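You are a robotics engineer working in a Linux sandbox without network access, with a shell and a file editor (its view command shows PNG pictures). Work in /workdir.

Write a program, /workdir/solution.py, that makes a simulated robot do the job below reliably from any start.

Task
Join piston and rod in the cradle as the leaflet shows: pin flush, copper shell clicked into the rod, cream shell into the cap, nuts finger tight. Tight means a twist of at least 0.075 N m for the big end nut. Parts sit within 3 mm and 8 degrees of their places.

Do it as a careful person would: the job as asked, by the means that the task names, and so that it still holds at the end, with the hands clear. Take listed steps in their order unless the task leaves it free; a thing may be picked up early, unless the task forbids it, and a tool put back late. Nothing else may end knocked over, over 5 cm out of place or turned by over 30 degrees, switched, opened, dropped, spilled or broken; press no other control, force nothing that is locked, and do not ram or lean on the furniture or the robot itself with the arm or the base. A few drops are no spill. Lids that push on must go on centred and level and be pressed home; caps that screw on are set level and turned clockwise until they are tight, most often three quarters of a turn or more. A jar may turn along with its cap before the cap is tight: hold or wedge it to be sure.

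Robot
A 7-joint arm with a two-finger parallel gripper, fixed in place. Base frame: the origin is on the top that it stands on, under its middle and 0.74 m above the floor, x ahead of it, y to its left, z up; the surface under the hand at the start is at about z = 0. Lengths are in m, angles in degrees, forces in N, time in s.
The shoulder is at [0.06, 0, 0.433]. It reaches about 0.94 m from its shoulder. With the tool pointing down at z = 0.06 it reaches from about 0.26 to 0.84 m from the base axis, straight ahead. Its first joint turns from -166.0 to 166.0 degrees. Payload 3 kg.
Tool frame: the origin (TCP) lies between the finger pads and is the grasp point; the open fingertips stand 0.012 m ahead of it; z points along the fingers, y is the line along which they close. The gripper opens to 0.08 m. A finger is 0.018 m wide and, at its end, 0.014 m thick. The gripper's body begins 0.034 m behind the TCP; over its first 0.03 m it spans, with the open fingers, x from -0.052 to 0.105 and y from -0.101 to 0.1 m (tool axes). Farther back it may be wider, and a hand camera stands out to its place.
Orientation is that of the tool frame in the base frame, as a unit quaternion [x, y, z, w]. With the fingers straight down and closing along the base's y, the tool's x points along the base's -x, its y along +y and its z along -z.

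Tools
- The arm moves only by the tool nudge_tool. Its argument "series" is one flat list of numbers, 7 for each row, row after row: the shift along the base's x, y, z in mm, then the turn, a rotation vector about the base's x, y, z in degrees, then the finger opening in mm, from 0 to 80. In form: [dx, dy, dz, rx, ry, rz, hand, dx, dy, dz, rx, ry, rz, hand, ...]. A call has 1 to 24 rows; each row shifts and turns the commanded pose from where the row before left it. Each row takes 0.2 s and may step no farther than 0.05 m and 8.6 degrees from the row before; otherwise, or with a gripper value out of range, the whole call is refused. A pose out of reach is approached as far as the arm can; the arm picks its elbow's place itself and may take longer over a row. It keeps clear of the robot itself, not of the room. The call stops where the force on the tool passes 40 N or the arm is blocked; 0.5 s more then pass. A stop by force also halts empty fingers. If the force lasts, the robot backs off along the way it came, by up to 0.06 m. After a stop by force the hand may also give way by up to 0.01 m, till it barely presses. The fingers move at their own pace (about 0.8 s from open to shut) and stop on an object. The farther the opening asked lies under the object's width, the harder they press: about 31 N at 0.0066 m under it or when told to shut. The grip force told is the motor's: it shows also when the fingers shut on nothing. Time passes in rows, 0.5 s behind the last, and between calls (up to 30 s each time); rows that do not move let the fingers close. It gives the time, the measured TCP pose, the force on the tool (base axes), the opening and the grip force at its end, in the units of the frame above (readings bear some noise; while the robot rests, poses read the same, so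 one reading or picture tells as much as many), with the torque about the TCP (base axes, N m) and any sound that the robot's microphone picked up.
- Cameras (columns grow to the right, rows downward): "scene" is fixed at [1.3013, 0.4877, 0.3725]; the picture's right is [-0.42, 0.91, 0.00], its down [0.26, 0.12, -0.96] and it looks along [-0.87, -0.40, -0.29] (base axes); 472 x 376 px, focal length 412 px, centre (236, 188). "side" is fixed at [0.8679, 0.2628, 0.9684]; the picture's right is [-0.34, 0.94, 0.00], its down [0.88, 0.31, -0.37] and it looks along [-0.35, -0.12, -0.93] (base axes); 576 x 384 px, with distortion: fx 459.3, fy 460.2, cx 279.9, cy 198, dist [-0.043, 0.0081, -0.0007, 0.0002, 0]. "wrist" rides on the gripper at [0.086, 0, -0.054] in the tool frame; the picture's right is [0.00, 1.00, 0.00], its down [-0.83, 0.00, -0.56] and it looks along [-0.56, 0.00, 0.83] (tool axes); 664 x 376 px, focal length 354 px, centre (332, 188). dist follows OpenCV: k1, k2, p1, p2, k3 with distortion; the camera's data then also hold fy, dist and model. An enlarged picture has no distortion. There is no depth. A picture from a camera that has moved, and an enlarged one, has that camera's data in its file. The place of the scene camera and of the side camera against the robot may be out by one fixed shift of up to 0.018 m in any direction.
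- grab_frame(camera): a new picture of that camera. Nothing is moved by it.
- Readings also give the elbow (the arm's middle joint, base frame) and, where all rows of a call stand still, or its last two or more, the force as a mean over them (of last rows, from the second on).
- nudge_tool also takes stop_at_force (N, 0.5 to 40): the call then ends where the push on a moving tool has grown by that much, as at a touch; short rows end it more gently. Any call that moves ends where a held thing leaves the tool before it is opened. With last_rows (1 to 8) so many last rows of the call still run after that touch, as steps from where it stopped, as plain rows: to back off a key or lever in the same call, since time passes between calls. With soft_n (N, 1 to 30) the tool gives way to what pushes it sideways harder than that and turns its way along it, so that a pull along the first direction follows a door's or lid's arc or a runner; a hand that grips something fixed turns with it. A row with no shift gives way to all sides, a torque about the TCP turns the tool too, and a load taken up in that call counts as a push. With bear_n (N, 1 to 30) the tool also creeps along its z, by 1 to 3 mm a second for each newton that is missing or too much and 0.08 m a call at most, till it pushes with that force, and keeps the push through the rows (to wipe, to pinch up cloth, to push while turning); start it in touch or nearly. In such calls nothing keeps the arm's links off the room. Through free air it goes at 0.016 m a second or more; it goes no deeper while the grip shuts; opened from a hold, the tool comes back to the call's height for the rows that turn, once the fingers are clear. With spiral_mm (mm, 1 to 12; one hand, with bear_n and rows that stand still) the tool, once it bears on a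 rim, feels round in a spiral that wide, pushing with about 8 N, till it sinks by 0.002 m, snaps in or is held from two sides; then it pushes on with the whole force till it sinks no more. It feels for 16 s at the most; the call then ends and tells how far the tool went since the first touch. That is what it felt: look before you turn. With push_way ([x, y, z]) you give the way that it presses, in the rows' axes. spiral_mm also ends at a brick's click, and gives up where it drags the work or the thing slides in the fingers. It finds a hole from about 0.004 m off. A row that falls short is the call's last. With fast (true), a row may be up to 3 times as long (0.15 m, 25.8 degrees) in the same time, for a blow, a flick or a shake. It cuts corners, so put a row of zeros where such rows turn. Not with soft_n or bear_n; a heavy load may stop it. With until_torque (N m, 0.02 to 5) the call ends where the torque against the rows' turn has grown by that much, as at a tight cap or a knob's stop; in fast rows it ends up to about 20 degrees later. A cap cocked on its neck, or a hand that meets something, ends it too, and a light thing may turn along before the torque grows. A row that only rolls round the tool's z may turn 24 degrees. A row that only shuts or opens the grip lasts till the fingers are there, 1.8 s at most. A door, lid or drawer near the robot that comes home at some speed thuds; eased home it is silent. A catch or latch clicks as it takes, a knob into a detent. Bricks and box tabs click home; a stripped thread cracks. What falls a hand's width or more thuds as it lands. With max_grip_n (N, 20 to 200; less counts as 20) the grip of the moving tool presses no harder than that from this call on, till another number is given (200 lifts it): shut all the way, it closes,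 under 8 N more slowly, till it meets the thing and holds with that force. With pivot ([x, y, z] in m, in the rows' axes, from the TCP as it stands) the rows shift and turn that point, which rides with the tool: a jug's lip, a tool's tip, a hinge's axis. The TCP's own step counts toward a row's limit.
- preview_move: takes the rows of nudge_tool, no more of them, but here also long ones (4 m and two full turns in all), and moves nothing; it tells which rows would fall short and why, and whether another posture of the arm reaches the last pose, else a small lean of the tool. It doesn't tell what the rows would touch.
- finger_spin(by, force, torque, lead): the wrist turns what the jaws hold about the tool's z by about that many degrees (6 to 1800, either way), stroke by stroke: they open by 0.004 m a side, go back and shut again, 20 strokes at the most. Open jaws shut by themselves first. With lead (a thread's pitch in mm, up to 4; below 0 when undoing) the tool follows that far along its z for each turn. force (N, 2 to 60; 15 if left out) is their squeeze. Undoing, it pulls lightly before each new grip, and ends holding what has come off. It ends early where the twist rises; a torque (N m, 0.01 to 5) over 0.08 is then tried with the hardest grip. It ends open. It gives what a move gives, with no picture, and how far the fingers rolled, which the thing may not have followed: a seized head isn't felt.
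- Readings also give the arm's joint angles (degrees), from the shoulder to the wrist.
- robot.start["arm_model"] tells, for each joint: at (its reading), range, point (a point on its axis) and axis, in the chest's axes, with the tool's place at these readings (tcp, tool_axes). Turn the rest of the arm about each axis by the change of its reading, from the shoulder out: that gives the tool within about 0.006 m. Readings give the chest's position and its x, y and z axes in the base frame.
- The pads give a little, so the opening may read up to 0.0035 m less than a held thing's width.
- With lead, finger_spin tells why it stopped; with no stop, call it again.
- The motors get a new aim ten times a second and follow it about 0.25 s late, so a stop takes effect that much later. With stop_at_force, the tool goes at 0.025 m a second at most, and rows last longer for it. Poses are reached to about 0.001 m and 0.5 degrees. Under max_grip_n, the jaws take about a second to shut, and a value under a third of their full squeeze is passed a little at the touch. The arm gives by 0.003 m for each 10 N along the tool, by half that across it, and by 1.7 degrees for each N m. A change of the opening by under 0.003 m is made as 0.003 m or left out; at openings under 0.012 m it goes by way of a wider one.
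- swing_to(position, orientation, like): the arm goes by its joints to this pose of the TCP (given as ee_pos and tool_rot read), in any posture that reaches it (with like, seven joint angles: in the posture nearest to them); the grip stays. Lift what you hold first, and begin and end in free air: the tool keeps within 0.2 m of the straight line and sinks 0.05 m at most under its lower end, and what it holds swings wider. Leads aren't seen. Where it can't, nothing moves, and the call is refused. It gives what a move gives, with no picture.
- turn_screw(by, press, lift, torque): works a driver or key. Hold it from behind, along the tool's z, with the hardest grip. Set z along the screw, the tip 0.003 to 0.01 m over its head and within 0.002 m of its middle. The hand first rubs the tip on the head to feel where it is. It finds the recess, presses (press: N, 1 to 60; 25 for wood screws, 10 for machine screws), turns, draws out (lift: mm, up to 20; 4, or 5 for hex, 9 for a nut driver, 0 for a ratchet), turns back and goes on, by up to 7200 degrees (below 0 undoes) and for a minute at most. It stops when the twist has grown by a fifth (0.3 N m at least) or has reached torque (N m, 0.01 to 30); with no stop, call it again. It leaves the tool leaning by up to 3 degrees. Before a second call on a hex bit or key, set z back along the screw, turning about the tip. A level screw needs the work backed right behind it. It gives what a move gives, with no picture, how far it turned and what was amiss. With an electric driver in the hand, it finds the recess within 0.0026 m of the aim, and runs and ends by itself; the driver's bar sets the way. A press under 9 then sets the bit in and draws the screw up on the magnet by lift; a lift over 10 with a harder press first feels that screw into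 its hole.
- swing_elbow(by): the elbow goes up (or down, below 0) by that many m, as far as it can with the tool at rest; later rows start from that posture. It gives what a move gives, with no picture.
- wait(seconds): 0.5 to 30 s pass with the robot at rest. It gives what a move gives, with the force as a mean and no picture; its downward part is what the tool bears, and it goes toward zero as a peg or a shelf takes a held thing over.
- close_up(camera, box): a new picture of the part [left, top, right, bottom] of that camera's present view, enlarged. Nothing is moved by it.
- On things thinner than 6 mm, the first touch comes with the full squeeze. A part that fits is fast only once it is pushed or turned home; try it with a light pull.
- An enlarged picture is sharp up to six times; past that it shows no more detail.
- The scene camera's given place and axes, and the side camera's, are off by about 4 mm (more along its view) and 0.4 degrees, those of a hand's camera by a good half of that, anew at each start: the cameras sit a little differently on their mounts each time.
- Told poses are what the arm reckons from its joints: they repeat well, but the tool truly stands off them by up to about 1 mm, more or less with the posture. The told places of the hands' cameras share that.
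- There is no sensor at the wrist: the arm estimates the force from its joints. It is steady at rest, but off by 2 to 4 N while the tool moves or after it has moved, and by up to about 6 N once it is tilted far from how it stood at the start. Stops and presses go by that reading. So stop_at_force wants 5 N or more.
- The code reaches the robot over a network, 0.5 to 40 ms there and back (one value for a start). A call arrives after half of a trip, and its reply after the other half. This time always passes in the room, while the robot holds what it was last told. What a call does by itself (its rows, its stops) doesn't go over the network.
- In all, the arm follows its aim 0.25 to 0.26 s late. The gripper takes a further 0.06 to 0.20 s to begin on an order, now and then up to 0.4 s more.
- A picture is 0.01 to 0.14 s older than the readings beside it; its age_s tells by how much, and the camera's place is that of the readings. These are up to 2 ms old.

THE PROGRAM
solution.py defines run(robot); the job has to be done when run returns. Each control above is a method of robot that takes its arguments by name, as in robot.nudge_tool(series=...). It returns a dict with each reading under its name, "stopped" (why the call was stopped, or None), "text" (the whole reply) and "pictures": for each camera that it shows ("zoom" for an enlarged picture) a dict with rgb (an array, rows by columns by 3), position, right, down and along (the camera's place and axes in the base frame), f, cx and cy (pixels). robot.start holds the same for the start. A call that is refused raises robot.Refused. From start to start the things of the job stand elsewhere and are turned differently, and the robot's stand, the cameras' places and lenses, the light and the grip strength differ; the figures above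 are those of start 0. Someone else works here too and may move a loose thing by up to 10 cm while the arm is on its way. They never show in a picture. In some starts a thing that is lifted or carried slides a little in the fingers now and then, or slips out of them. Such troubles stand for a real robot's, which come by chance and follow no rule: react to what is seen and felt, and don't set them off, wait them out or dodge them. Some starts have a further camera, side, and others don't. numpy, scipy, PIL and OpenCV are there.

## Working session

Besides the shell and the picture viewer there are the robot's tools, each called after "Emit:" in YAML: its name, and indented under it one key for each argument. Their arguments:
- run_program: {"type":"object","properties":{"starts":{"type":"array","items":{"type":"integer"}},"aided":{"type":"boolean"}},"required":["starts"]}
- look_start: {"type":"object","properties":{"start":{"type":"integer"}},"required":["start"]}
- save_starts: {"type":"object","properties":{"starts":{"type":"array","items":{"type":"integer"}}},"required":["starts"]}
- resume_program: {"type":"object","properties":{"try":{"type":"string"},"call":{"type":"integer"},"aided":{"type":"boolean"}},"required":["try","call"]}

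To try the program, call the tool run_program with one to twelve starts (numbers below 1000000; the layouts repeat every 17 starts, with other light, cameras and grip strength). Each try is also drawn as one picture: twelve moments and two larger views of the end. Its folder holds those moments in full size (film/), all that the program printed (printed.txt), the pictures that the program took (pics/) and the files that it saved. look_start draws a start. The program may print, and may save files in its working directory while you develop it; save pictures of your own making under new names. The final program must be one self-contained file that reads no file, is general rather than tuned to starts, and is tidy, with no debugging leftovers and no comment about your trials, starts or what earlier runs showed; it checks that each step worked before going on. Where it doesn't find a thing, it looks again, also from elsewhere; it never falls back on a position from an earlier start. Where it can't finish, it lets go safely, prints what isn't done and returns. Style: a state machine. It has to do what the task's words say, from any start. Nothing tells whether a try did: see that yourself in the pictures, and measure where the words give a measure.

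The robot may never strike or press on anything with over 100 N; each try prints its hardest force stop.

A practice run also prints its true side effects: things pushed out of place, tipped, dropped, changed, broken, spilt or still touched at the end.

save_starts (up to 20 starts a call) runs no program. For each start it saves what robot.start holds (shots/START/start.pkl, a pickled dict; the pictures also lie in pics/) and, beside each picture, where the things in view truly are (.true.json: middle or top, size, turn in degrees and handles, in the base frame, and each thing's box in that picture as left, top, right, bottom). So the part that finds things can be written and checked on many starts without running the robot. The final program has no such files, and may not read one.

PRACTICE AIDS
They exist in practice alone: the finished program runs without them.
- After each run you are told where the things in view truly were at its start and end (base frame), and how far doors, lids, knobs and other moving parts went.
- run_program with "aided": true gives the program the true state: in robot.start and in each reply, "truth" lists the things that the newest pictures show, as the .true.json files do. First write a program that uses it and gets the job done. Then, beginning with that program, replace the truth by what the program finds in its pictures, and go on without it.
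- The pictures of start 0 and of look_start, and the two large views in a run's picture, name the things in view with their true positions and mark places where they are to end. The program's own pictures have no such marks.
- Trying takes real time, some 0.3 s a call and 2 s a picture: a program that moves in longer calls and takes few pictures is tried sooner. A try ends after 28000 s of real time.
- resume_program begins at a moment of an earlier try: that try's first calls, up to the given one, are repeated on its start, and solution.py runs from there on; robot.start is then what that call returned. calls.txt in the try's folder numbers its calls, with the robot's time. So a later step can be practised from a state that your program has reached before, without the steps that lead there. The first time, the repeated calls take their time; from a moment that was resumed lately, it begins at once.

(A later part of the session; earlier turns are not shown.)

```bash
cd /workdir && cat -n src/c_vision.py
```

```text
     1	
     2	
     3	# ------------------------------------------------------------------------------------ vision
     4	
     5	CHANCE = 0.35       # the share of any outline that falls on edges in a busy picture
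     6	
     7	
     8	class View:
     9	    """A picture with its camera's pose and the edges that it shows."""
    10	    BINS = 12
    11	
    12	    def __init__(self, picture, correction=np.eye(4)):
    13	        axes = np.c_[picture['right'], picture['down'], picture['along']]
    14	        self.told = pose(picture['position'], Rotation.from_matrix(axes).as_matrix())
    15	        self.pose = self.nominal = self.told @ correction
    16	        self.f, self.centre = picture['f'], np.array([picture['cx'], picture['cy']]) - 0.5
    17	        self.tone = cv2.GaussianBlur(np.log(np.float32(picture['rgb']) + 20), (0, 0), 1.0)
    18	        self.size = np.array(self.tone.shape[1::-1])
    19	        self.hand = Boxes()
    20	        dx, dy = (cv2.Sobel(self.tone, cv2.CV_32F, *order) / 8 for order in ((1, 0), (0, 1)))
    21	        channel = np.argmax(dx ** 2 + dy ** 2, 2)[..., None]
    22	        dx, dy = (np.take_along_axis(d, channel, 2)[..., 0] for d in (dx, dy))
    23	        self.noise = max(float(np.median(np.hypot(dx, dy))), 0.003)
    24	        self.edges = cv2.Canny(np.int16(dx * 1e4), np.int16(dy * 1e4), self.noise * 2.5e4,
    25	                               self.noise * 4.5e4, L2gradient=True) > 0
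    26	        self.facing, self.strength = np.arctan2(dy, dx)[self.edges], np.hypot(dx, dy)[self.edges] / self.noise
    27	        self.distance = np.ones((self.BINS, *self.edges.shape), np.uint8)       # to edges, in quarter pixels
    28	        for k, layer in enumerate(self.distance):
    29	            layer[self.edges] = np.abs(np.sin(self.facing - k * np.pi / self.BINS)) > 0.3
    30	            layer[:] = 4 * np.minimum(cv2.distanceTransform(layer, cv2.DIST_L2, 3), 63.75)
    31	
    32	    @property
    33	    def eye(self):
    34	        return self.pose[:3, 3]
    35	
    36	    def project(self, points):
    37	        local = (points - self.eye) @ self.pose[:3, :3]
    38	        return self.centre + self.f * local[..., :2] / np.maximum(local[..., 2:], 1e-3)
    39	
    40	    def on_plane(self, pixels, height):
    41	        """Where the rays of some pixels meet a level plane."""
    42	        flat = (np.asarray(pixels) - self.centre) / self.f
    43	        rays = np.concatenate([flat, np.ones_like(flat[..., :1])], -1) @ self.pose[:3, :3].T
    44	        return self.eye + rays * (height - self.eye[2]) / np.minimum(rays[..., 2:], -1e-3)
    45	
    46	    def scale(self, point):
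    47	        """Pixels for each mm at a point."""
    48	        return self.f * MM / max((point - self.eye) @ self.pose[:3, 2], 0.02)
    49	
    50	    def inside(self, pixels):
    51	        return ((pixels > 3) & (pixels < self.size - 4)).all(-1)
    52	
    53	    def trace(self, points, directions):
    54	        """The pixels of points on edges, and the edges' normals in the picture."""
    55	        pixels = self.project(points)
    56	        along = self.project(points + 1e-4 * directions) - pixels
    57	        return pixels, unit(along[:, ::-1] * [1, -1] + 1e-12)
    58	
    59	    def bins(self, normals):
    60	        return np.round(np.arctan2(normals[:, 1], normals[:, 0]) * self.BINS / np.pi).astype(int) % self.BINS
    61	
    62	    def visible(self, shape, T, others=(), count=500, creases=True):
    63	        """The outline of a shape, in its own frame, as far as nothing hides it in this view."""
    64	        points, directions = shape.outline(apply(inverse(T), self.eye), count, creases)
    65	        world = apply(T, points)
    66	        seen = self.inside(self.project(world)) & ~self.hand.at(self.pose).block(self.eye, world)
    67	        for other, place in others:
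    68	            back = inverse(place)
    69	            seen &= ~other.hides(apply(back, self.eye), apply(back, world))
    70	        return points[seen], directions[seen]
    71	
    72	    def search(self, pixels, normals, reach):
    73	        """How far along its normal the likeliest edge lies from each pixel, and how clear it is."""
    74	        steps = np.arange(-int(2 * reach) - 3, int(2 * reach) + 4)
    75	        profile = 0
    76	        for aside in (-1.5, 0, 1.5):
    77	            start = pixels + aside * normals[:, ::-1] * [1, -1]
    78	            at = (start[:, None] + steps[:, None] * normals[:, None]).astype(np.float32)
    79	            profile = profile + cv2.remap(self.tone, at, None, cv2.INTER_LINEAR, None, cv2.BORDER_REPLICATE) / 3
    80	        slope = np.abs(profile[:, 2:] - profile[:, :-2]).max(2) / 2
    81	        before, here, after = slope[:, :-2], slope[:, 1:-1], slope[:, 2:]
    82	        clarity = np.clip((here / self.noise - 2) / 6, 0, 1) * ((here > before) & (here >= after))
    83	        offset = steps[2:-2] + 0.5 * (before - after) / np.minimum(before - 2 * here + after, -1e-9)
    84	        likely = np.sqrt(clarity) * here ** 0.25 * np.exp(-0.5 * (steps[2:-2] / reach) ** 2)
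    85	        best = np.arange(len(pixels)), likely.argmax(1)
    86	        return np.where(clarity[best] > 0, offset[best], 0), clarity[best]
    87	
    88	
    89	def stitch(upper, lower):
    90	    """Two pictures, one above the other and at the same exposure."""
    91	    gain = np.float32(np.median((upper[-1] + 1.0) / (lower[0] + 1.0), axis=0))
    92	    return np.vstack([upper / np.sqrt(gain), lower * np.sqrt(gain)])
    93	
    94	
    95	def hits(shape, T, views, others=()):
    96	    """For each visible point of a shape's outline, whether it lies on an edge of the pictures."""
    97	    found = []
    98	    for view in views:
    99	        points, directions = view.visible(shape, T, others)
   100	        pixels, normals = view.trace(apply(T, points), directions @ T[:3, :3].T)
   101	        x, y = np.round(pixels).astype(int).T
   102	        slack = max(1.5, 0.35 * view.scale(apply(T, shape.middle)))
   103	        found += list(view.distance[view.bins(normals), y, x] <= 4 * slack)
   104	    return np.array(found)
   105	
   106	
   107	def agreement(shape, T, views, others=()):
   108	    """The share of a shape's visible outline that the pictures bear out."""
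   109	    found = hits(shape, T, views, others)
   110	    return found.sum() / max(len(found), 60 * len(views))
   111	
   112	
   113	def evidence(shape, T, views, others=()):
   114	    """How much more of a shape's outline the pictures bear out than chance would."""
   115	    return (hits(shape, T, views, others) - CHANCE).sum()
   116	
   117	
   118	def edge_equations(view, T, outline, reach):
   119	    """Weighted equations for the twist of a pose that brings an outline onto a picture's edges."""
   120	    points, directions = outline
   121	    world = apply(T, points)
   122	    pixels, normals = view.trace(world, directions @ T[:3, :3].T)
   123	    scale = view.scale(world.mean(0))
   124	    reach = max(reach * scale, 1.5)
   125	    offset, clarity = view.search(pixels, normals, reach)
   126	    local = (world - view.eye) @ view.pose[:3, :3]
   127	    pull = np.c_[normals, -(normals * local[:, :2]).sum(1) / local[:, 2]] * view.f / local[:, 2:]
   128	    pull = pull @ view.pose[:3, :3].T
   129	    weight = np.sqrt(clarity) / (1 + (offset / (0.6 * reach)) ** 2) / (1.0 + 0.3 * scale + 0.3 * reach)
   130	    return world, pull * weight[:, None], offset * weight
   131	
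   132	
   133	def twist_rows(T, world, pull):
   134	    """How a twist of the frame T moves points along their pull."""
   135	    pull, arm = pull @ T[:3, :3], (world - T[:3, 3]) @ T[:3, :3]
   136	    return np.c_[pull, np.cross(arm, pull)]
   137	
   138	
   139	def spread(mm, degrees):
   140	    """Standard deviations of a twist."""
   141	    return np.r_[np.broadcast_to(mm, 3) * MM, np.radians(np.broadcast_to(degrees, 3))]
   142	
   143	
   144	def refine(shape, T, views, doubt, reaches, others=(), anchors=(), sway=0.4, about=None):
   145	    """Fit the pose of a shape to pictures, from a guess with the given doubt about a frame of the shape.
   146	
   147	    Each view may stand off its pose by about sway mm; anchors, things with known poses, tell how.
   148	    Returns the pose; the views' poses are corrected in place.
   149	    """
   150	    deviation = np.r_[doubt, np.full(3 * len(views), sway * MM + 1e-9)]
   151	    about = pose(shape.middle) if about is None else about
   152	    state, guess = np.zeros(len(deviation)), T
   153	    for view in views:
   154	        view.pose = view.nominal
   155	    for reach in reaches:
   156	        things = [(shape, T), *anchors]
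   157	        outlines = [[view.visible(*thing, [*others, *things[:k], *things[k + 1:]], creases=reach < 0.8)
   158	                     for k, thing in enumerate(things)] for view in views]
   159	        for _ in range(2):
   160	            normal, right = np.diag(deviation ** -2), -state / deviation ** 2
   161	            for i, view in enumerate(views):
   162	                for k, outline in enumerate(outlines[i]):
   163	                    if len(outline[0]) < 8:
   164	                        continue
   165	                    place = things[k][1] if k else T
   166	                    world, pull, offset = edge_equations(view, place, outline, min(reach, 1.0) if k else reach)
   167	                    rows = np.zeros((len(pull), len(state)))
   168	                    rows[:, 6 + 3 * i:9 + 3 * i] = -pull
   169	                    if k == 0:
   170	                        rows[:, :6] = twist_rows(T @ about, world, pull)
   171	                    normal, right = normal + rows.T @ rows, right + rows.T @ offset
   172	            state = state + np.linalg.solve(normal, right)
   173	            T = guess @ about @ twist(state[:6]) @ inverse(about)
   174	            for i, view in enumerate(views):
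   175	                view.pose = moved(view.nominal, state[6 + 3 * i:9 + 3 * i])
   176	    return T
   177	
   178	
   179	def match(shape, guesses, view, radius, slack, level=True):
   180	    """Slide each guessed pose over the picture by up to radius mm, on its level or across the view.
   181	
   182	    Returns the poses, the best first.
   183	    """
   184	    scale = view.scale(apply(guesses[0], shape.middle))
   185	    slack = max(slack * scale, 1.5)
   186	    stride, span = max(int(slack), 1), int(radius * scale)
   187	    steps = np.arange(-(span // stride), span // stride + 1) * stride
   188	    pad = span + 1
   189	    table = np.uint8(255 * np.exp(-0.5 * (np.arange(256) / 4 / slack) ** 2))
   190	    merit = np.pad([cv2.LUT(layer, table) for layer in view.distance], [(0, 0), (pad, pad), (pad, pad)])
   191	    slides = (steps[:, None] * merit.shape[2] + steps).ravel()
   192	    results = []
   193	    for T in guesses:
   194	        eye = apply(inverse(T), view.eye)
   195	        points, directions = shape.sketch(eye) if len(guesses) > 80 else view.visible(shape, T, count=300)
   196	        pixels, normals = view.trace(apply(T, points), directions @ T[:3, :3].T)
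   197	        seen = view.inside(pixels)
   198	        x, y = np.round(pixels[seen]).astype(int).T + pad
   199	        cells = np.ravel_multi_index((view.bins(normals[seen]), y, x), merit.shape)
   200	        scores = merit.ravel()[cells[:, None] + slides].sum(0) / 255 - CHANCE * seen.sum()
   201	        slide = steps[list(divmod(scores.argmax(), len(steps)))][::-1]
   202	        middle = apply(T, shape.middle)
   203	        if level:
   204	            found = view.on_plane(view.project(middle) + slide, middle[2])
   205	        else:
   206	            found = middle + view.pose[:3, :2] @ slide * MM / view.scale(middle)
   207	        results.append((scores.max(), moved(T, found - middle)))
   208	    return [T for _, T in sorted(results, key=lambda result: -result[0])]
   209	
   210	
   211	def calibrate(cradle, views, finger_view, tips):
   212	    """Fit the camera's error on its mount and the cradle's pose to pictures of the cradle and the fingertips."""
   213	    finger_view.pose = finger_view.told = MOUNT
   214	    finger_view.hand = Boxes()
   215	    sights = [(finger_view, tips, np.eye(4))] + [(view, CRADLE, cradle) for view in views]
   216	    slides = [T[:3, 3] - match(shape, [T], view, 14, 1.0, level=False)[0][:3, 3] for view, shape, T in sights]
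   217	    state = np.r_[np.zeros(12), np.ravel(slides)]
   218	    deviation = np.r_[spread(3, 0.25), spread([20, 20, 1], [0.03, 0.03, 5]),
   219	                      np.repeat([0.02] + [0.5] * len(views), 3) * MM]
   220	    for reach in (1.5, 1.5, 1.5, 1, 1, 1, 0.7, 0.5, 0.3, 0.3):
   221	        correction, place = twist(state[:6]), cradle @ twist(state[6:12])
   222	        normal, right = np.diag(deviation ** -2), -state / deviation ** 2
   223	        for i, (view, shape, T) in enumerate(sights):
   224	            own, T = slice(12 + 3 * i, 15 + 3 * i), place if i else T
   225	            view.pose = moved(view.told @ correction, state[own])
   226	            world, pull, offset = edge_equations(view, T, view.visible(shape, T, (), 900, reach < 0.8), reach)
   227	            rows = np.zeros((len(pull), len(state)))
   228	            rows[:, :6], rows[:, own] = -twist_rows(view.pose, world, pull), -pull
   229	            if i:
   230	                rows[:, 6:12] = twist_rows(T, world, pull)
   231	            normal, right = normal + rows.T @ rows, right + rows.T @ offset
   232	        state = state + np.linalg.solve(normal, right)
   233	    return twist(state[:6]), cradle @ twist(state[6:12])
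   234	
   235	
   236	def peaks(field, width, count):
   237	    """The pixels and heights of the highest peaks of a field."""
   238	    rows, columns = np.nonzero((field > 0) & (field == cv2.dilate(field, np.ones((int(width) | 1,) * 2, np.uint8))))
   239	    best = np.argsort(-field[rows, columns])[:count]
   240	    return np.c_[columns, rows][best], field[rows, columns][best]
   241	
   242	
   243	def green_spots(view, count=3):
   244	    """The places at the height of the cradle's plate that are greenest against their surroundings."""
   245	    green = view.tone[..., 1] - view.tone[..., 0]
   246	    width = 50 * view.scale(view.on_plane(view.centre, 0))
   247	    contrast = cv2.GaussianBlur(green, (0, 0), width) - cv2.GaussianBlur(green, (0, 0), 2 * width)
   248	    return view.on_plane(peaks(contrast, 31, count)[0], PLATE_TOP * MM) * [1, 1, 0]
   249	
   250	
   251	def busy_spots(view, chosen, radius, count):
   252	    """The pixels round which the chosen edges of a picture run in most directions, and how busy it is there."""
   253	    width, cell = 0.55 * radius / MM * view.scale(view.on_plane(view.centre, 0)), 4
   254	    rows, columns = np.array(np.nonzero(view.edges)) // cell
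   255	    weights = chosen * np.clip(view.strength / 15, 0, 1)
   256	    sums = np.zeros((*(view.size[::-1] // cell + 1), 3))
   257	    np.add.at(sums, (rows, columns), weights[:, None] * np.cos(np.outer(view.facing, [0, 2, 2]) - [0, 0, np.pi / 2]))
   258	    sums = cv2.GaussianBlur(sums, (0, 0), width / cell, borderType=cv2.BORDER_CONSTANT)
   259	    pixels, heights = peaks(sums[..., 0] - 0.75 * np.hypot(sums[..., 1], sums[..., 2]), 2 * width / cell, count)
   260	    return (pixels + 0.5) * cell, heights * width / cell ** 2
   261	
   262	
   263	def redness(view, T):
   264	    """How much redder than blue a shell looks."""
   265	    points = [(x, 20.5 * np.cos(a), -20.5 * np.sin(a)) for x in (-6, 0, 6) for a in np.linspace(0.2, np.pi - 0.2, 15)]
   266	    x, y = np.clip(view.project(apply(T, np.array(points) * MM)), 0, view.size - 1).astype(int).T
   267	    return np.median(view.tone[y, x, 0] - view.tone[y, x, 2])
   268	
   269	
   270	def wobbles(shape):
   271	    """Small turns about a shape's middle."""
   272	    return np.array([pose(shape.middle) @ turn(*a) @ pose(-shape.middle) for a in product((-7, -3.5, 0, 3.5, 7), repeat=3)])
   273	
   274	
   275	def attitudes(shape, ups=None):
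   276	    """Poses about a shape's middle, turned all round each of some upward directions; by default, all that differ."""
   277	    step = np.clip(0.22 / shape.radius, 3, 15)
   278	    if ups is None:
   279	        step, height = max(step, 10), np.linspace(-0.995, 0.995, 240)
   280	        around = np.arange(len(height)) * np.pi * (3 - np.sqrt(5))
   281	        ups = np.c_[np.sqrt(1 - height ** 2)[:, None] * np.c_[np.cos(around), np.sin(around)], height]
   282	        ups = ups[ups[:, 1] > 0]
   283	    yaws = [turn(z=a) for a in np.arange(0, 360, step)]
   284	    return np.concatenate([yaws @ (aligning(up, EZ) @ pose(-shape.middle)) for up in ups])
```

```bash
cd /workdir && cat -n src/d_arm.py
```

```text
     1	
     2	
     3	# --------------------------------------------------------------------------------------- arm
     4	
     5	class Setback(Exception):
     6	    """A step did not work out and has to be looked at again."""
     7	
     8	
     9	class Unreachable(Setback):
    10	    """The arm has no clear way to a pose."""
    11	
    12	
    13	class Lost(Setback):
    14	    """A part is not where it was thought to be."""
    15	
    16	    def __init__(self, part, how):
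    17	        super().__init__(f'the {part.name} {how}')
    18	        self.part = part
    19	
    20	
    21	class Kinematics:
    22	    """The arm's geometry, for choosing postures before it moves."""
    23	    READY = np.radians([0, 10, 0, 125, 0, 55, -45])
    24	    SWEEP = np.array([1, 1, 1, 1, 0.7, 0.7, 0.3])       # how much room each joint's turn takes
    25	
    26	    def __init__(self, start):
    27	        model, chest = start['arm_model'], np.array(start['chest position'])
    28	        self.rest, self.limits = np.radians(model['at']), np.radians(model['range'])
    29	        self.points, self.axes = np.array(model['point']) + chest, unit(np.array(model['axis']))
    30	        self.tool = pose(np.array(model['tcp']) + chest,
    31	                         Rotation.from_matrix(np.transpose(model['tool_axes'])).as_matrix())
    32	        self.limits = self.limits + np.radians([3, -3])
    33	        self.limits[1, 0] = np.radians(-60)
    34	        self.limits[2] = np.radians([-75, 75])
    35	        self.limits[3, 0] = np.radians(30)
    36	        elbow, wrist = self.points[3], self.points[5]
    37	        along = unit(wrist - elbow)
    38	        across = unit(self.axes[5] - along * (along @ self.axes[5]))
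    39	        forearm = pose(wrist, np.c_[np.cross(across, along), across, along])
    40	        self.forearm = Boxes([[-55, 55, -60, 125, -200, 50], [-65, 65, -65, 65, -400, -200]]).at(forearm)
    41	
    42	    def chain(self, q):
    43	        """The motion of each link away from the rest posture, for an array of postures."""
    44	        links, T = [], np.eye(4)
    45	        for angles, axis, point in zip((q - self.rest).T, self.axes, self.points):
    46	            K = np.cross(np.eye(3), axis)
    47	            joint = np.tile(np.eye(4), (len(q), 1, 1))
    48	            joint[:, :3, :3] += np.sin(angles)[:, None, None] * K + (1 - np.cos(angles))[:, None, None] * K @ K
    49	            joint[:, :3, 3] = point - joint[:, :3, :3] @ point
    50	            T = T @ joint
    51	            links.append(T)
    52	        return np.stack(links, 1)
    53	
    54	    def tools(self, q):
    55	        return self.chain(np.asarray(q))[:, -1] @ self.tool
    56	
    57	    def strain(self, q):
    58	        """How awkward postures are: near a limit, with the elbow aside or the wrist straight."""
    59	        room = np.degrees(np.minimum(q - self.limits[:, 0], self.limits[:, 1] - q))
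    60	        return (2 * np.exp(-room / [10, 10, 10, 5, 10, 10, 12]).sum(1) + 0.5 * q[:, 2] ** 2 + 0.05 * q[:, 4] ** 2
    61	                + np.exp(-(q[:, 5] + np.radians(10)).clip(0) / 0.3))
    62	
    63	    def solve(self, targets, q, ease=0.15):
    64	        """Postures that reach the targets, starting from q, and which of them do."""
    65	        targets, q = np.reshape(targets, (-1, 4, 4)), np.array(q, float).reshape(-1, 7)
    66	        for round_ in range(45):
    67	            links = self.chain(q)
    68	            tool = links[:, -1] @ self.tool
    69	            spin = Rotation.from_matrix(targets[:, :3, :3] @ tool[:, :3, :3].transpose(0, 2, 1)).as_rotvec()
    70	            error = np.c_[targets[:, :3, 3] - tool[:, :3, 3], 0.3 * spin]
    71	            axes = (links[..., :3, :3] @ self.axes[..., None])[..., 0]
    72	            points = (links[..., :3, :3] @ self.points[..., None])[..., 0] + links[..., :3, 3]
    73	            J = np.concatenate([np.cross(axes, tool[:, None, :3, 3] - points), 0.3 * axes], 2)
    74	            relief = np.zeros_like(q)
    75	            if round_ < 35:
    76	                base = self.strain(q)
    77	                relief = ease * np.transpose([(base - self.strain(q + 1e-3 * e)) / 1e-3 for e in np.eye(7)])
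    78	                relief = relief.clip(-0.2, 0.2)
    79	            rest = error - (relief[:, None] @ J)[:, 0]
    80	            step = relief + (J @ np.linalg.solve(J.transpose(0, 2, 1) @ J + 3e-4 * np.eye(6), rest[..., None]))[..., 0]
    81	            q = np.clip(q + step / np.maximum(np.abs(step).max(1, keepdims=True) / 0.4, 1), *self.limits.T)
    82	        return q, np.linalg.norm(error, axis=1) < 1 * MM
    83	
    84	    def postures(self, targets, obstacles):
    85	        """The least awkward clear posture for each target, and its strain (infinite if there is none)."""
    86	        targets = np.reshape(targets, (-1, 4, 4))
    87	        wrists = np.radians([(0, -150), (0, 30), (90, -120), (-90, -120), (90, 0), (-90, 60)])
    88	        seeds = np.tile(self.READY, (len(targets), len(wrists), 1))
    89	        seeds[..., 0] = np.arctan2(targets[:, 1, 3], targets[:, 0, 3] - self.points[0, 0])[:, None]
    90	        seeds[..., [4, 6]] = wrists
    91	        q, reached = self.solve(np.repeat(targets, len(wrists), 0), seeds)
    92	        reached[reached] = self.clear(q[reached], obstacles, 10)
    93	        strain = np.where(reached, self.strain(q), np.inf).reshape(len(targets), -1)
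    94	        best = np.arange(len(targets)), strain.argmin(1)
    95	        return q.reshape(seeds.shape)[best], strain[best]
    96	
    97	    def ways_out(self, q):
    98	        """A posture, and others that draw its tool back, lift it or take it farther from the shoulder."""
    99	        tool = self.tools([q])[0]
   100	        outward = unit((tool[:3, 3] - self.points[0]) * [1, 1, 0])
   101	        targets = [moved(tool @ shift(z=-back), (up * EZ + out * outward) * MM)
   102	                   for back, up, out in product((0, 50), (0, 50, 100, 160, 230, 320), (0, 80, 160, -80))][1:]
   103	        postures, reached = self.solve(targets, [q] * len(targets), ease=0.03)
   104	        raised = [q - np.radians([0, shoulder, 0, elbow, 0, 0, 0])
   105	                  for shoulder, elbow in product((10, 25, 45), (0, 15, 35))]
   106	        return np.vstack([q, postures[reached], np.clip(raised, *self.limits.T)])
   107	
   108	    def clear(self, q, obstacles, margin=0):
   109	        """Whether the forearm keeps off the obstacles and the hand off the forearm."""
   110	        if not len(q):
   111	            return np.zeros(0, bool)
   112	        links = self.chain(q)
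   113	        hand = np.linalg.inv(links[:, 4]) @ links[:, 6] @ self.tool
   114	        return (self.forearm.gap(links[:, 4], obstacles) > margin) & (HAND.gap(hand, self.forearm) > margin)
   115	
   116	
   117	class Arm:
   118	    """The robot's moves and pictures, in poses."""
   119	
   120	    def __init__(self, robot):
   121	        self.robot = robot
   122	        self.kinematics = Kinematics(robot.start)
   123	        self.lens = robot.start['pictures']['wrist']
   124	        self.correction = np.eye(4)
   125	        self.grip = 80.0
   126	        self.snapped = False    # whether a snap has been heard
   127	        self.read(robot.start)
   128	        self.aim = self.pose
   129	
   130	    def read(self, reply):
   131	        self.reply = reply
   132	        self.pose = pose(reply['ee_pos'], Rotation.from_quat(reply['tool_rot']).as_matrix())
   133	        self.q = np.radians(reply['joint angles'])
   134	        self.opening = reply['opening'] / MM
   135	        self.force = np.array(reply['force'])
   136	        self.snapped |= any(line.startswith('heard') and 'snap' in line for line in reply['text'].splitlines())
   137	        return reply
   138	
   139	    def call(self, name, **arguments):
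   140	        try:
   141	            return self.read(getattr(self.robot, name)(**arguments))
   142	        except self.robot.Refused as refusal:
   143	            raise Unreachable(f'{name} was refused: {refusal}')
   144	
   145	    def go(self, *targets, step=20, slack=6, **options):
   146	        """Move straight through the targets, by step mm a row; returns whether nothing stopped the arm."""
   147	        rows, corners = [], [self.aim, *targets]
   148	        for last, target in zip(corners, targets):
   149	            way = (target[:3, 3] - last[:3, 3]) / MM
   150	            spin = Rotation.from_matrix(target[:3, :3] @ last[:3, :3].T).as_rotvec(degrees=True)
   151	            count = int(max(np.linalg.norm(way) / step, np.linalg.norm(spin) / 6)) + 1
   152	            rows += [[*way / count, *spin / count, self.grip]] * count
   153	        for first in range(0, len(rows), 24):
   154	            self.call('nudge_tool', series=np.ravel(rows[first:first + 24]).tolist(), **options)
   155	            if self.reply['stopped']:
   156	                break
   157	        arrived = not self.reply['stopped'] and apart(self.pose, targets[-1])[0] < slack
   158	        self.aim = targets[-1] if arrived else self.pose
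   159	        if len(targets) == 1 and 'line' in (self.reply['stopped'] or ''):
   160	            along = unit(way + 1e-9)
   161	            self.aim = moved(corners[0], along * (along @ (self.pose - corners[0])[:3, 3]))
   162	        return arrived
   163	
   164	    def glide(self, *targets, **options):
   165	        """Move straight through what should be free air."""
   166	        arrived = self.go(*targets, **options)
   167	        if not self.reply['stopped'] and apart(self.pose, targets[-1])[0] > 0.9:
   168	            self.aim = self.pose
   169	            arrived = self.go(targets[-1], **options)
   170	        if not arrived:
   171	            raise Setback(f'the arm was held up: {self.reply["stopped"]}')
   172	
   173	    def press(self, target, force):
   174	        """Touch what lies on the way to a target and push it straight down, until it snaps or bears the force."""
   175	        unloaded = self.force
   176	        self.go(target, step=2, stop_at_force=5)
   177	        for _ in range(16):
   178	            load = self.force - unloaded
   179	            if self.snapped or load[2] > force:
   180	                break
   181	            if not self.go(moved(self.aim, np.r_[0.15 * load[:2], -2] * MM), slack=30):
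   182	                break
   183	
   184	    def set_grip(self, opening, **options):
   185	        self.grip = float(np.clip(opening, 0, 80))
   186	        self.call('nudge_tool', series=[0, 0, 0, 0, 0, 0, self.grip], **options)
   187	
   188	    def swing(self, target, q):
   189	        self.call('swing_to', position=target[:3, 3].tolist(), like=np.degrees(q).tolist(),
   190	                  orientation=Rotation.from_matrix(target[:3, :3]).as_quat().tolist())
   191	        arrived = not self.reply['stopped'] and apart(self.pose, target)[0] < 6
   192	        self.aim = target if arrived else self.pose
   193	        if not arrived:
   194	            raise Setback(f'the arm was held up: {self.reply["stopped"]}')
   195	
   196	    def route(self, goal, obstacles, load, rise):
   197	        """The postures along a short clear way to a goal posture: out, across at least rise m higher, and in again."""
   198	        arm = self.kinematics
   199	        body = HAND + WRIST + fingers(self.opening) + load
   200	        ends = arm.tools([self.q, goal])
   201	        end_gaps = body.gaps(ends, obstacles)
   202	        slopes = np.where(end_gaps < -5, 0.6, 0.1)
   203	        exits, entries = arm.ways_out(self.q), arm.ways_out(goal)
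   204	        stops = np.vstack([exits, entries])
   205	
   206	        @cache
   207	        def clear(first, second, margin):
   208	            way = np.linspace(stops[first], stops[second], int(np.abs(stops[first] - stops[second]).max() / 0.04) + 2)
   209	            tools = arm.tools(way)
   210	            travelled = np.linalg.norm(tools[:, None, :3, 3] - ends[:, :3, 3], axis=2) / MM
   211	            needed = np.minimum(end_gaps - 1 + slopes * travelled[..., None], margin).min(1)
   212	            return (body.gaps(tools, obstacles) > needed).all() and arm.clear(way[travelled.min(1) > 15], obstacles).all()
   213	
   214	        lengths = np.linalg.norm((stops[:, None] - stops) * arm.SWEEP, axis=2)
   215	        heights = arm.tools(stops)[:, 2, 3]
   216	        ways = [(0, out, back, len(exits)) for out in range(len(exits)) for back in range(len(exits), len(stops))
   217	                if min(heights[[out, back]] - ends[:, 2, 3]) > rise]
   218	        ways.sort(key=lambda way: lengths[way[:-1], way[1:]].sum())
   219	        for margin, patience in (25, 40), (10, 40), (4, 300):
   220	            begun = (way for way in ways if clear(*way[:2], margin) and clear(*way[2:], margin))
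   221	            for way in islice(begun, patience):
   222	                if clear(*way[1:3], margin):
   223	                    return [q for a, b in zip(stops[list(way)], stops[list(way[1:])])
   224	                            for q in np.linspace(a, b, int(np.ceil(np.abs((b - a) * arm.SWEEP).max() / 0.8)) + 1)[1:]][:-1]
   225	        raise Unreachable('there is no clear way for the arm')
   226	
   227	    def travel(self, target, goal, obstacles, load=Boxes()):
   228	        """Take the tool and its load to a pose and posture without touching anything, if need be by a higher way."""
   229	        for rise in (-1, 0.09, 0.2):
   230	            with suppress(Unreachable):
   231	                for q in self.route(goal, obstacles, load, rise):
   232	                    self.swing(self.kinematics.tools([q])[0], q)
   233	                return self.swing(target, goal)
   234	        raise Unreachable('the arm finds no way to its goal')
   235	
   236	    def travel_to_best(self, targets, costs, obstacles):
   237	        """Go to the cheapest of some poses that the arm can reach."""
   238	        targets = np.array(targets)
   239	        room = (HAND + WRIST + fingers(self.opening)).gap(targets, obstacles)
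   240	        costs = np.where(room > 12, costs + 3 * np.exp(-room / 15), np.inf)
   241	        short = np.argsort(costs)[:min(np.isfinite(costs).sum(), 200)]
   242	        if len(short):
   243	            q, strain = self.kinematics.postures(targets[short], obstacles)
   244	            total = costs[short] + strain + 0.25 * np.abs((q - self.q) * [1, 1, 1, 1, 1, 1, 0.5]).sum(1)
   245	            for k in np.argsort(total)[:min(np.isfinite(total).sum(), 5)]:
   246	                with suppress(Unreachable):
   247	                    return self.travel(targets[short[k]], q[k], obstacles)
   248	        raise Unreachable('the arm cannot get to a place to look from')
   249	
   250	    @property
   251	    def mount(self):
   252	        return MOUNT @ self.correction
   253	
   254	    def drift(self, view):
   255	        """How far the tool's told place lies from where a fitted view puts it."""
   256	        return (self.pose - view.pose @ inverse(self.mount))[:3, 3]
   257	
   258	    def enlarged(self, box):
   259	        return self.robot.close_up(camera='wrist', box=[int(edge) for edge in box])['pictures']['zoom']
   260	
   261	    def view(self, picture):
   262	        view = View(picture, self.correction)
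   263	        view.tool = self.pose
   264	        view.hand = fingers(self.opening).grown(0.4).at(inverse(self.mount))
   265	        return view
   266	
   267	    def picture(self, middle=None, radius=0.0):
   268	        """A view of the hand camera, enlarged on a sphere if one is given."""
   269	        lens, size = self.lens, np.array(self.lens['rgb'].shape[1::-1])
   270	        if middle is not None:
   271	            local = apply(inverse(self.pose @ self.mount), middle)
   272	            half = size / 2 * max(2 * lens['f'] * radius / max(local[2], 0.02) / size[1], 1 / 6)
   273	            if half[0] < 0.45 * size[0]:
   274	                centre = [lens['cx'], lens['cy']] + lens['f'] * local[:2] / max(local[2], 0.02)
   275	                centre = np.clip(centre, half, size - half)
   276	                return self.view(self.enlarged(np.round(np.r_[centre - half, centre + half])))
   277	        return self.view(self.robot.grab_frame(camera='wrist')['pictures']['wrist'])
   278	
   279	    def mosaic(self):
   280	        """The camera's whole view, put together from its four enlarged quarters."""
   281	        height, width = np.array(self.lens['rgb'].shape[:2]) // 2
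   282	        tiles = [[self.enlarged([x, y, x + width, y + height]) for x in (0, width)] for y in (0, height)]
   283	        halves = [stitch(*[np.swapaxes(tile['rgb'], 0, 1) for tile in row]).swapaxes(0, 1) for row in tiles]
   284	        return self.view({**tiles[0][0], 'rgb': stitch(*halves)})
   285	
   286	    def camera_at(self, target, distance, heading, dip):
   287	        """The tool's pose that points the camera at a target, along a heading and downward by dip degrees."""
   288	        camera = pose(target) @ turn(z=heading) @ turn(y=90 + dip) @ turn(z=90) @ shift(z=-distance)
   289	        return camera @ inverse(self.mount)
```

```bash
cd /workdir && cat -n src/e_bench.py src/f_sight.py
```

```text
     1	
     2	
     3	# ------------------------------------------------------------------------------------- bench
     4	
     5	@dataclass(eq=False)
     6	class Grasp:
     7	    tool: np.ndarray            # the tool's pose in the part's frame
     8	    width: float                # mm between the pads
     9	    cost: float
    10	    skew: tuple = (0, 0, 0)     # the turn by which the pads stand off square until they shut
    11	
    12	    @property
    13	    def taking(self):
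    14	        return self.tool @ turn(*self.skew)
    15	
    16	    @property
    17	    def opening(self):
    18	        slant = np.radians(abs(self.skew[2]))
    19	        return min(self.width / np.cos(slant) + 18 * np.tan(slant) + 10, 80)
    20	
    21	
    22	def fan(centre, width, depths, cost=0.0, angles=range(0, 360, 4)):
    23	    """Grasps that close along the y of a frame in a part, from all round and with the camera on either side.
    24	
    25	    The tool stays back from the frame's origin by one of the depths; the first ones are the best.
    26	    """
    27	    return [Grasp(centre @ turn(y=180 + a) @ shift(z=-back) @ turn(z=roll), width, cost + 0.4 * rank)
    28	            for a in angles for rank, back in enumerate(depths) for roll in (0, 180)]
    29	
    30	
    31	ALONG_BORE = turn(z=90)
    32	UPRIGHT, UPSIDE_DOWN, ON_FACE, ON_FLANK = np.eye(4), turn(y=180), turn(y=90), turn(x=90)
    33	HALF_TURNS = [np.eye(4), turn(z=180)]
    34	
    35	
    36	@dataclass(eq=False)
    37	class Part:
    38	    name: str
    39	    shape: Shape
    40	    rests: list             # the ways that it can lie, beginning with the one that it is fitted from
    41	    twins: list             # turns that leave it looking the same
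    42	    grasps: list            # grasps by which it can be fitted
    43	    other_grasps: list      # grasps that only serve to lay it down differently
    44	    pose: np.ndarray = None
    45	    engaged: bool = False   # whether it is in its place and only has to be driven home
    46	    fitted: bool = False
    47	
    48	    @property
    49	    def middle(self):
    50	        return apply(self.pose, self.shape.middle)
    51	
    52	
    53	def shell(name):
    54	    by_faces = [grasp for a in range(-75, 76, 15) for grasp in
    55	                fan(turn(x=a) @ shift(z=-21.5) @ ALONG_BORE, 19.6, [5, 9, 12], 0.5, range(-60, 61, 10))]
    56	    return Part(name, SHELL, [UPRIGHT, ON_FACE, UPSIDE_DOWN], HALF_TURNS,
    57	                fan(shift(z=-21.5) @ ALONG_BORE, 19.6, [13.2], angles=[0]),
    58	                by_faces + fan(shift(z=-2), 43, [0, 4, 7, 12, 16], angles=range(0, 360, 6)))
    59	
    60	
    61	def nut(name):
    62	    flats = [turn(z=a) for a in range(0, 180, 60)]
    63	    return Part(name, NUT, [UPRIGHT, ON_FLANK], [turn(y=a) @ turn(z=b) for a in (0, 180) for b in range(0, 360, 60)],
    64	                [grasp for T in flats for grasp in fan(T, 13, [13.5], angles=[0, 180])],
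    65	                [grasp for T in flats for grasp in fan(T, 13, [7, 9.5, 12]) + fan(T @ ALONG_BORE, 15, [7, 9.5], 0.5)
    66	                 + fan(T @ ALONG_BORE, 15, [12], 1.3, [*range(-60, 61, 4), *range(120, 241, 4)])]
    67	                + fan(ON_FLANK, NUT_HEIGHT, [7, 9.5, 12], 0.5, range(0, 360, 10)))
    68	
    69	
    70	class Bench:
    71	    """What is known about the cradle and the parts."""
    72	
    73	    def __init__(self):
    74	        self.fixture = Part('cradle', CRADLE, [], [], [], [])
    75	        self.piston = Part('piston', PISTON, [UPRIGHT, ON_FLANK, UPSIDE_DOWN], HALF_TURNS,
    76	                           fan(shift(z=PIN_HEIGHT) @ ALONG_BORE, 54, [3, 6]), fan(shift(z=32), 62, [0, 5], 0.5))
    77	        self.rod = Part('rod', ROD, [ON_FACE, turn(x=103)], HALF_TURNS,
    78	                        fan(shift(z=60), 25.8, [5]) + fan(shift(z=62) @ ALONG_BORE, 13, [5], 2),
    79	                        fan(shift(z=96), 73, [5], 1) + fan(shift(z=40), 22.5, [5], 1.5))
    80	        self.pin = Part('pin', PIN, [UPRIGHT, ON_FACE], [turn(z=a) @ turn(x=b) for a in (0, 180) for b in (0, -10, 10)],
    81	                        [grasp for end in (-24, 24) for grasp in fan(shift(x=end), 16, [6, 7.5], angles=range(-44, 45, 4))],
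    82	                        [grasp for x in (0, -22, 22) for grasp in fan(shift(x=x), 16, [6, 7.5], abs(x) / 22)])
    83	        self.copper, self.cream = shell('copper shell'), shell('cream shell')
    84	        self.cap = Part('cap', CAP, [UPSIDE_DOWN, ON_FACE, UPRIGHT], HALF_TURNS,
    85	                        fan(shift(z=9.8), 74.8, [5, 7]),
    86	                        fan(shift(z=22) @ ALONG_BORE, 20, [3, 7], 0.5)
    87	                        + [grasp for y in (-29, 29) for closing, width in [(ALONG_BORE, 20), (ON_FLANK, CAP_HEIGHT)]
    88	                           for grasp in fan(shift(y=y, z=9.8) @ closing, width, [4, 8], 1, range(0, 360, 8))])
    89	        self.nuts = [nut('first nut'), nut('second nut')]
    90	        self.parts = [self.piston, self.rod, self.cap, self.pin, self.copper, self.cream, *self.nuts]   # large first
    91	
    92	    @property
    93	    def cradle(self):
    94	        return self.fixture.pose
    95	
    96	    def known(self, *without):
    97	        return [part for part in self.parts if part.pose is not None and part not in without]
    98	
    99	    def missing(self):
   100	        return [part for part in self.parts if part.pose is None and not part.fitted]
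   101	
   102	    @contextmanager
   103	    def supposing(self, places):
   104	        """The bench as it would be with some parts in other places."""
   105	        before = {part: part.pose for part in places}
   106	        for part, place in places.items():
   107	            part.pose = place
   108	        try:
   109	            yield
   110	        finally:
   111	            for part, place in before.items():
   112	                part.pose = place
   113	
   114	    def supports(self):
   115	        return (TABLE + BOARD).at(self.cradle)
   116	
   117	    def things(self, *without):
   118	        """The boxes of all that is known to stand on the table and the board."""
   119	        furniture = STAND + (RAILS + FIXTURE + BOLTS + LEAFLET).at(self.cradle)
   120	        return sum((part.shape.boxes.at(part.pose) for part in self.known(*without)), furniture)
   121	
   122	    def obstacles(self, *without):
   123	        """All that the arm has to keep off, with the room that missing parts might take."""
   124	        return self.supports() + self.things(*without) + (CLUTTER if self.missing() else CHOCKS).at(self.cradle)
   125	
   126	    def scenery(self, *without):
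   127	        """The shapes that may hide a part from the camera."""
   128	        return [(part.shape, part.pose) for part in [self.fixture, *self.known()] if part not in without]
   129	
   130	    def ground(self, points):
   131	        """The height of the table, the board or the cradle's plate under some points."""
   132	        x, y, _ = np.moveaxis(apply(inverse(self.cradle), points) / MM, -1, 0)
   133	        height = np.select([(abs(x) < 80) & (abs(y) < 80), (abs(x) < 310) & (abs(y + 20) < 150)], [PLATE_TOP, BOARD_TOP])
   134	        return self.cradle[2, 3] + height * MM
   135	
   136	    def rested(self, shape, T):
   137	        """One or more poses, raised or lowered until the shape touches what is under it."""
   138	        corners = shape.hull @ np.swapaxes(T[..., :3, :3], -1, -2) + T[..., None, :3, 3]
   139	        T = T.copy()
   140	        T[..., 2, 3] += (self.ground(corners) - corners[..., 2]).max(-1)
   141	        return T
   142	
   143	    def lying(self, part, spot, anyhow=False):
   144	        """The poses in which a part may lie at a spot: in one of its rests or, if asked for, tilted as well."""
   145	        ups = None if anyhow else [rest[2, :3] for rest in part.rests]
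   146	        return self.rested(part.shape, pose(spot) @ attitudes(part.shape, ups))
   147	
   148	    def free_spots(self, part, count=6):
   149	        """Roomy places on the board within easy reach, each with its cost."""
   150	        spots = np.array([self.cradle @ shift(x, y, BOARD_TOP) for x in range(-260, 261, 20) for y in range(-130, 71, 20)])
   151	        things, size = self.things(part), part.shape.radius / MM
   152	        low, high = (Boxes([[-1, 1, -1, 1, z, z + 50]]).gap(spots, things) for z in (1, 100))
   153	        reach = np.hypot(spots[:, 0, 3] - 0.06, spots[:, 1, 3])
   154	        costs = (4 * np.exp((size - low) / 20) + 6 * np.exp(-high / 80) + ((reach - 0.48) / 0.15) ** 2
   155	                 + 2 * np.linalg.norm(spots[:, :3, 3] - part.middle, axis=1) + np.where(low > size + 3, 0, np.inf))
   156	        chosen = []
   157	        while len(chosen) < count and np.isfinite(costs.min()):
   158	            chosen.append((costs.min(), spots[costs.argmin(), :3, 3]))
   159	            costs[np.linalg.norm(spots[:, :3, 3] - chosen[-1][1], axis=1) < 0.07] = np.inf
   160	        return chosen
   161	
   162	    def settled(self, part):
   163	        """The part's pose without what a picture cannot tell: a round part's roll and a flat one's slight tilt."""
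   164	        T, up = part.pose, part.pose[2, :3]
   165	        if part.shape is PIN:
   166	            return T @ turn(x=np.degrees(np.arctan2(-up[1], up[2])))
   167	        if part.shape is SHELL and abs(up[0]) < 0.1:
   168	            rests = [unit(up * [0, 1, 1])]
   169	        else:
   170	            rests = [(rest @ twin)[2, :3] for rest in part.rests for twin in part.twins]
   171	        nearest = min(rests, key=lambda rest: angle(rest, up))
   172	        if angle(nearest, up) > 3:
   173	            return T
   174	        about = pose(part.shape.middle)
   175	        return T @ about @ aligning(nearest, up) @ inverse(about)
   176	
   177	
   178	# ------------------------------------------------------------------------------------- sight
   179	
   180	@dataclass
   181	class Fit:
   182	    evidence: float
   183	    agreement: float
   184	    pose: np.ndarray
   185	
   186	
   187	class Sight:
   188	    """Finds and measures things with the hand camera."""
   189	
   190	    def __init__(self, arm, bench):
   191	        self.arm, self.bench = arm, bench
   192	
   193	    def heading(self, T):
   194	        return np.degrees(np.arctan2(T[1, 0], T[0, 0]))
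   195	
   196	    def look_down(self, target):
   197	        """Point the camera at a place from so high up that nothing on the table is in the way."""
   198	        bearing = np.degrees(np.arctan2(target[1], target[0]))
   199	        unknown = STAND + Boxes([[-1000, 1000, -1000, 1000, -100, 290]])
   200	        self.arm.travel_to_best([self.arm.camera_at(target, 520, bearing, dip) for dip in (65, 75, 85)], [1, 0, 0], unknown)
   201	
   202	    def fit_cradle(self, T):
   203	        """Fit the cradle to an enlarged picture, near a pose or one of its quarter turns."""
   204	        view = self.arm.picture(apply(T, CRADLE.middle), 0.14)
   205	        guesses = [match(CRADLE, [T @ turn(z=quarter + a) for a in range(-8, 9)], view, 25, 1.5)[0]
   206	                   for quarter in range(0, 360, 90)]
   207	        fits = [self.fit(self.bench.fixture, [view], T, spread([5, 5, 3], [0.3, 0.3, 2]), 2, sway=0) for T in guesses]
   208	        return max(fits, key=lambda fit: fit.agreement)
   209	
   210	    def find_cradle(self):
   211	        """Look down from high up, bearing by bearing, until the cradle shows."""
   212	        arm = self.arm
   213	        arm.glide(moved(arm.pose, EZ * max(0.38 - arm.pose[2, 3], 0)), step=40)
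   214	        ahead = np.degrees(np.arctan2(arm.pose[1, 3], arm.pose[0, 3]))
   215	        for reach, bearing in product((0.5, 0.68), sorted(range(-80, 121, 40), key=lambda b: abs(b - ahead))):
   216	            with suppress(Unreachable):
   217	                self.look_down(apply(turn(z=bearing), reach * EX))
   218	                view = arm.picture()
   219	                rough = [self.fit_cradle(match(CRADLE, [pose(spot) @ turn(z=a) for a in range(0, 360, 4)], view, 70, 3)[0])
   220	                         for spot in green_spots(view)]
   221	                for T in (fit.pose for fit in rough if fit.agreement > 0.5):
   222	                    self.look_down(T[:3, 3])
   223	                    seen = self.fit_cradle(T)
   224	                    if seen.agreement > 0.75:
   225	                        self.bench.fixture.pose = pose(seen.pose[:3, 3] * [1, 1, 0]) @ turn(z=self.heading(seen.pose))
   226	                        return
   227	        raise Setback('the cradle is nowhere to be seen')
   228	
   229	    def calibrate(self):
   230	        """Measure the cradle from several sides, and with it how the camera sits on the hand."""
   231	        arm, bench = self.arm, self.bench
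   232	        target, views = apply(bench.cradle, [0, 0.01, 0.05]), []
   233	        ways = list(product((230, 280), range(0, 360, 20), (45, 60, 75)))
   234	        for k in range(4):
   235	            tools = [arm.camera_at(target, *way) for way in ways]
   236	            costs = [way[0] / 100 + sum(4 * np.exp(-apart(T, view.tool)[1] / 40) for view in views)
   237	                     for way, T in zip(ways, tools)]
   238	            arm.travel_to_best(tools, costs, bench.obstacles())
   239	            views.append(arm.picture(target, 0.11))
   240	        arm.set_grip(30)
   241	        tips = arm.picture(apply(arm.pose, [0.005, 0, 0.003]), 0.02), fingertips(arm.opening)
   242	        arm.set_grip(80)
   243	        arm.correction, bench.fixture.pose = calibrate(bench.cradle, views, *tips)
   244	        if agreement(CRADLE, bench.cradle, views) < 0.65 or agreement(tips[1], np.eye(4), tips[:1]) < 0.35:
   245	            arm.correction = np.eye(4)
   246	            raise Setback('the pictures of the cradle do not agree')
   247	
   248	    def stand_back(self, x, y, heading=0, dip=90):
   249	        """Take the camera high over a place given in the cradle's frame."""
   250	        arm, bench = self.arm, self.bench
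   251	        ways = list(product((290, 330, 380), (0, 180, 30, -30, 150, 210, 90, 270), range(dip, dip - 31, -10)))
   252	        tools = [arm.camera_at(apply(bench.cradle, [x * MM, y * MM, 0]), far, self.heading(bench.cradle) + heading + a, down)
   253	                 for far, a, down in ways]
   254	        costs = [far / 30 + 4 * abs(np.sin(np.radians(a))) + (dip - down) / 8 for far, a, down in ways]
   255	        arm.travel_to_best(tools, costs, bench.obstacles())
   256	
   257	    def unexplained(self, view):
   258	        """Which edges of a picture lie where parts can be, and belong to nothing that is known."""
   259	        bench, pixels = self.bench, np.argwhere(view.edges)[:, ::-1]
   260	        points = view.on_plane(pixels, bench.ground(view.on_plane(pixels, 0.01))[:, None] + 4 * MM)
   261	        known = (bench.things() + LINES.at(bench.cradle) + view.hand.grown(2).at(view.pose)).grown(3)
   262	        x, y, _ = apply(inverse(bench.cradle), points).T / MM
   263	        return (abs(x) < 590) & (-232 < y) & (y < 160) & ~known.block(view.eye, points)
   264	
   265	    def candidates(self, part, view, guesses, radius, count):
   266	        """The likeliest unlike poses of a part, within radius mm of the guesses."""
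   267	        shape, others, unlike = part.shape, self.bench.scenery(part), []
   268	        for T in match(shape, guesses, view, radius, max(1, shape.radius / MM / 20))[:200]:
   269	            if len(unlike) < count and all(apart(T @ twin, other)[1] > 20 for other in unlike for twin in part.twins):
   270	                unlike.append(T)
   271	        poses = [match(shape, T @ wobbles(shape), view, 4, 0.8)[0] for T in unlike]
   272	        poses = [refine(shape, T, [view], spread(4, 6), (1.5, 1, 0.7, 0.4), others, sway=0) for T in poses]
   273	        return sorted(poses, key=lambda T: -evidence(shape, T, [view], others))
   274	
   275	    def look(self, middle, radius, ways, costs, earlier=()):
   276	        """A picture of a sphere from one of the ways (distance, heading, dip), unlike the earlier views."""
   277	        tools = [self.arm.camera_at(middle, *way) for way in ways]
   278	        eyes = (tools @ self.arm.mount)[:, :3, 3]
   279	        for view in earlier:
   280	            costs = costs + 6 * np.exp(-(angle(eyes - middle, view.eye - middle) / 40) ** 2)
   281	        self.arm.travel_to_best(tools, costs, self.bench.obstacles())
   282	        return self.arm.picture(middle, radius)
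   283	
   284	    def look_at(self, part, earlier=()):
   285	        """A picture of a loose part from where least hides it."""
   286	        near = max(135, 2.3 * part.shape.radius / MM + 30)
   287	        ways = list(product((near, near + 50, near + 120, near + 180), range(0, 360, 20), (40, 56, 72)))
   288	        things, points = self.bench.supports() + self.bench.things(part), apply(part.pose, part.shape.corners[::7]) + EZ * 2 * MM
   289	        eyes = [(self.arm.camera_at(part.middle, *way) @ self.arm.mount)[:3, 3] for way in ways]
   290	        costs = np.array([8 * things.block(eye, points).mean() + way[0] / 60 + abs(way[2] - 52) / 50
   291	                          for way, eye in zip(ways, eyes)])
   292	        return self.look(part.middle, part.shape.radius * 1.1 + 0.012, ways, costs, earlier)
   293	
   294	    def fit(self, part, views, guess, doubt, reach=1.5, hosts=(), **options):
   295	        """Refine a guess at a part's pose, with its hosts as anchors; returns the evidence, agreement and pose."""
   296	        others, anchors = self.bench.scenery(part, *hosts), [(host.shape, host.pose) for host in hosts]
   297	        reaches = [r for r in (2, 1.5, 1, 0.7, 0.4, 0.25) if r <= reach]
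   298	        T = refine(part.shape, guess, views, doubt, reaches, others, anchors, **options)
   299	        return Fit(evidence(part.shape, T, views, others + anchors), agreement(part.shape, T, views, others + anchors), T)
   300	
   301	    def track(self, part, views, strays, radius, doubt, reach=1.5, **options):
   302	        """Fit a part where it should be or, if the pictures clearly say so, in one of the stray poses."""
   303	        fits = [self.fit(part, views, match(part.shape, strays, view, radius, 0.5, level=False)[0], doubt, 1, **options)
   304	                for view in views]
   305	        stray = max(fits, key=lambda fit: fit.evidence)
   306	        expected = self.fit(part, views, part.pose, doubt, reach, **options)
   307	        return stray if stray.evidence > expected.evidence + 0.15 * abs(expected.evidence) + 5 else expected
   308	
   309	    def measure(self, part):
   310	        """Measure a loose part from two sides; returns the views."""
   311	        shape, others, fits = part.shape, self.bench.scenery(part), []
   312	        views = [self.look_at(part)]
   313	        guesses = np.concatenate([part.pose @ wobbles(shape), self.bench.lying(part, part.middle, anyhow=True)])
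   314	        for T in self.candidates(part, views[0], guesses, 15, 4):
   315	            if agreement(shape, T, [views[0]], others) > 0.5 or evidence(shape, T, [views[0]], others) > 60:
   316	                if len(views) == 1:
   317	                    part.pose = T
   318	                    views.append(self.look_at(part, views))
   319	                ray = unit(apply(T, shape.middle) - views[0].eye) * MM
   320	                for guess in match(shape, [moved(T, ray * k) for k in np.arange(-20, 20, 0.5)], views[1], 1, 0.45)[:3:2]:
   321	                    fits.append(self.fit(part, views, guess, spread(2, 4), 1))
   322	        best = max(fits, key=lambda fit: fit.evidence, default=None)
   323	        part.pose = best.pose if best and best.agreement > 0.55 and best.evidence > 120 else None
   324	        if part.pose is None or part.middle[2] < self.bench.ground(part.middle) + 3 * MM:
   325	            raise Lost(part, 'is not where it seemed to be')
   326	        if shape is SHELL and (max(redness(view, part.pose) for view in views) > 0.5) != (part is self.bench.copper):
   327	            raise Lost(part, 'was taken for the other shell')
   328	        part.pose = self.bench.settled(part)
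   329	        return views
   330	
   331	    def examine(self, part, ways, doubt, strays, hosts):
   332	        """Fit a part in the cradle to two pictures, taken from some of the distances, headings and dips."""
   333	        ways, views = np.array(list(product(*ways))) + [0, self.heading(self.bench.cradle), 0], []
   334	        for _ in range(2):
   335	            views.append(self.look(part.middle, part.shape.radius + 0.012, ways, ways[:, 0] / 60, views))
   336	        return self.track(part, views, part.pose @ np.array(strays), 2.5 * doubt[:3].min() / MM + 1, doubt, hosts=hosts)
   337	
   338	    def sightings(self, part, views):
   339	        """Where a part may lie, going by some overviews: the likeliest places first, and tilted poses last."""
   340	        shape, tried = part.shape, []
   341	        spots = [(busy, view, view.on_plane(pixel, 0.025)) for view in views
   342	                 for pixel, busy in zip(*busy_spots(view, self.unexplained(view), shape.radius, 4))]
   343	        spots.sort(key=lambda spot: -spot[0])
   344	        for anyhow, count in ((False, 12), (True, 6)):
   345	            found = [(self.candidates(part, view, self.bench.lying(part, spot, anyhow),
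   346	                                      max(0.7 * shape.radius / MM, 14), 1 + 2 * anyhow)[0], [view])
   347	                     for busy, view, spot in spots[:count] if busy > 0.2 * spots[0][0]]
   348	            for T, where in sorted(found, key=lambda pair: -evidence(shape, *pair)):
   349	                middle = apply(T, shape.middle)
   350	                if agreement(shape, T, where) > 0.58 and all(np.linalg.norm(middle - p) > 0.015 for p in tried):
   351	                    tried.append(middle)
   352	                    yield T
   353	
   354	    def search(self, part, views):
   355	        """Look closely wherever some overviews seem to show a part; returns whether it was there."""
   356	        for part.pose in self.sightings(part, views):
   357	            try:
   358	                self.measure(part)
   359	                return True
   360	            except Setback:
   361	                part.pose = None
   362	        return False
   363	
   364	    def survey(self):
   365	        """Look the bench over, from ever other places; returns whether all missing parts were found."""
   366	        bench = self.bench
   367	        for first, y, heading, dip in [(-260, -40, 0, 90), (-200, -20, 0, 90), (-320, 20, 90, 65), (-260, -90, 30, 70)]:
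   368	            views = []
   369	            for x in range(first, 431, 125):
   370	                with suppress(Unreachable):
   371	                    self.stand_back(x, y, heading, dip)
   372	                    views.append(self.arm.mosaic())
   373	            if all(self.search(part, views) for part in bench.missing()):
   374	                return True
   375	        return False
```

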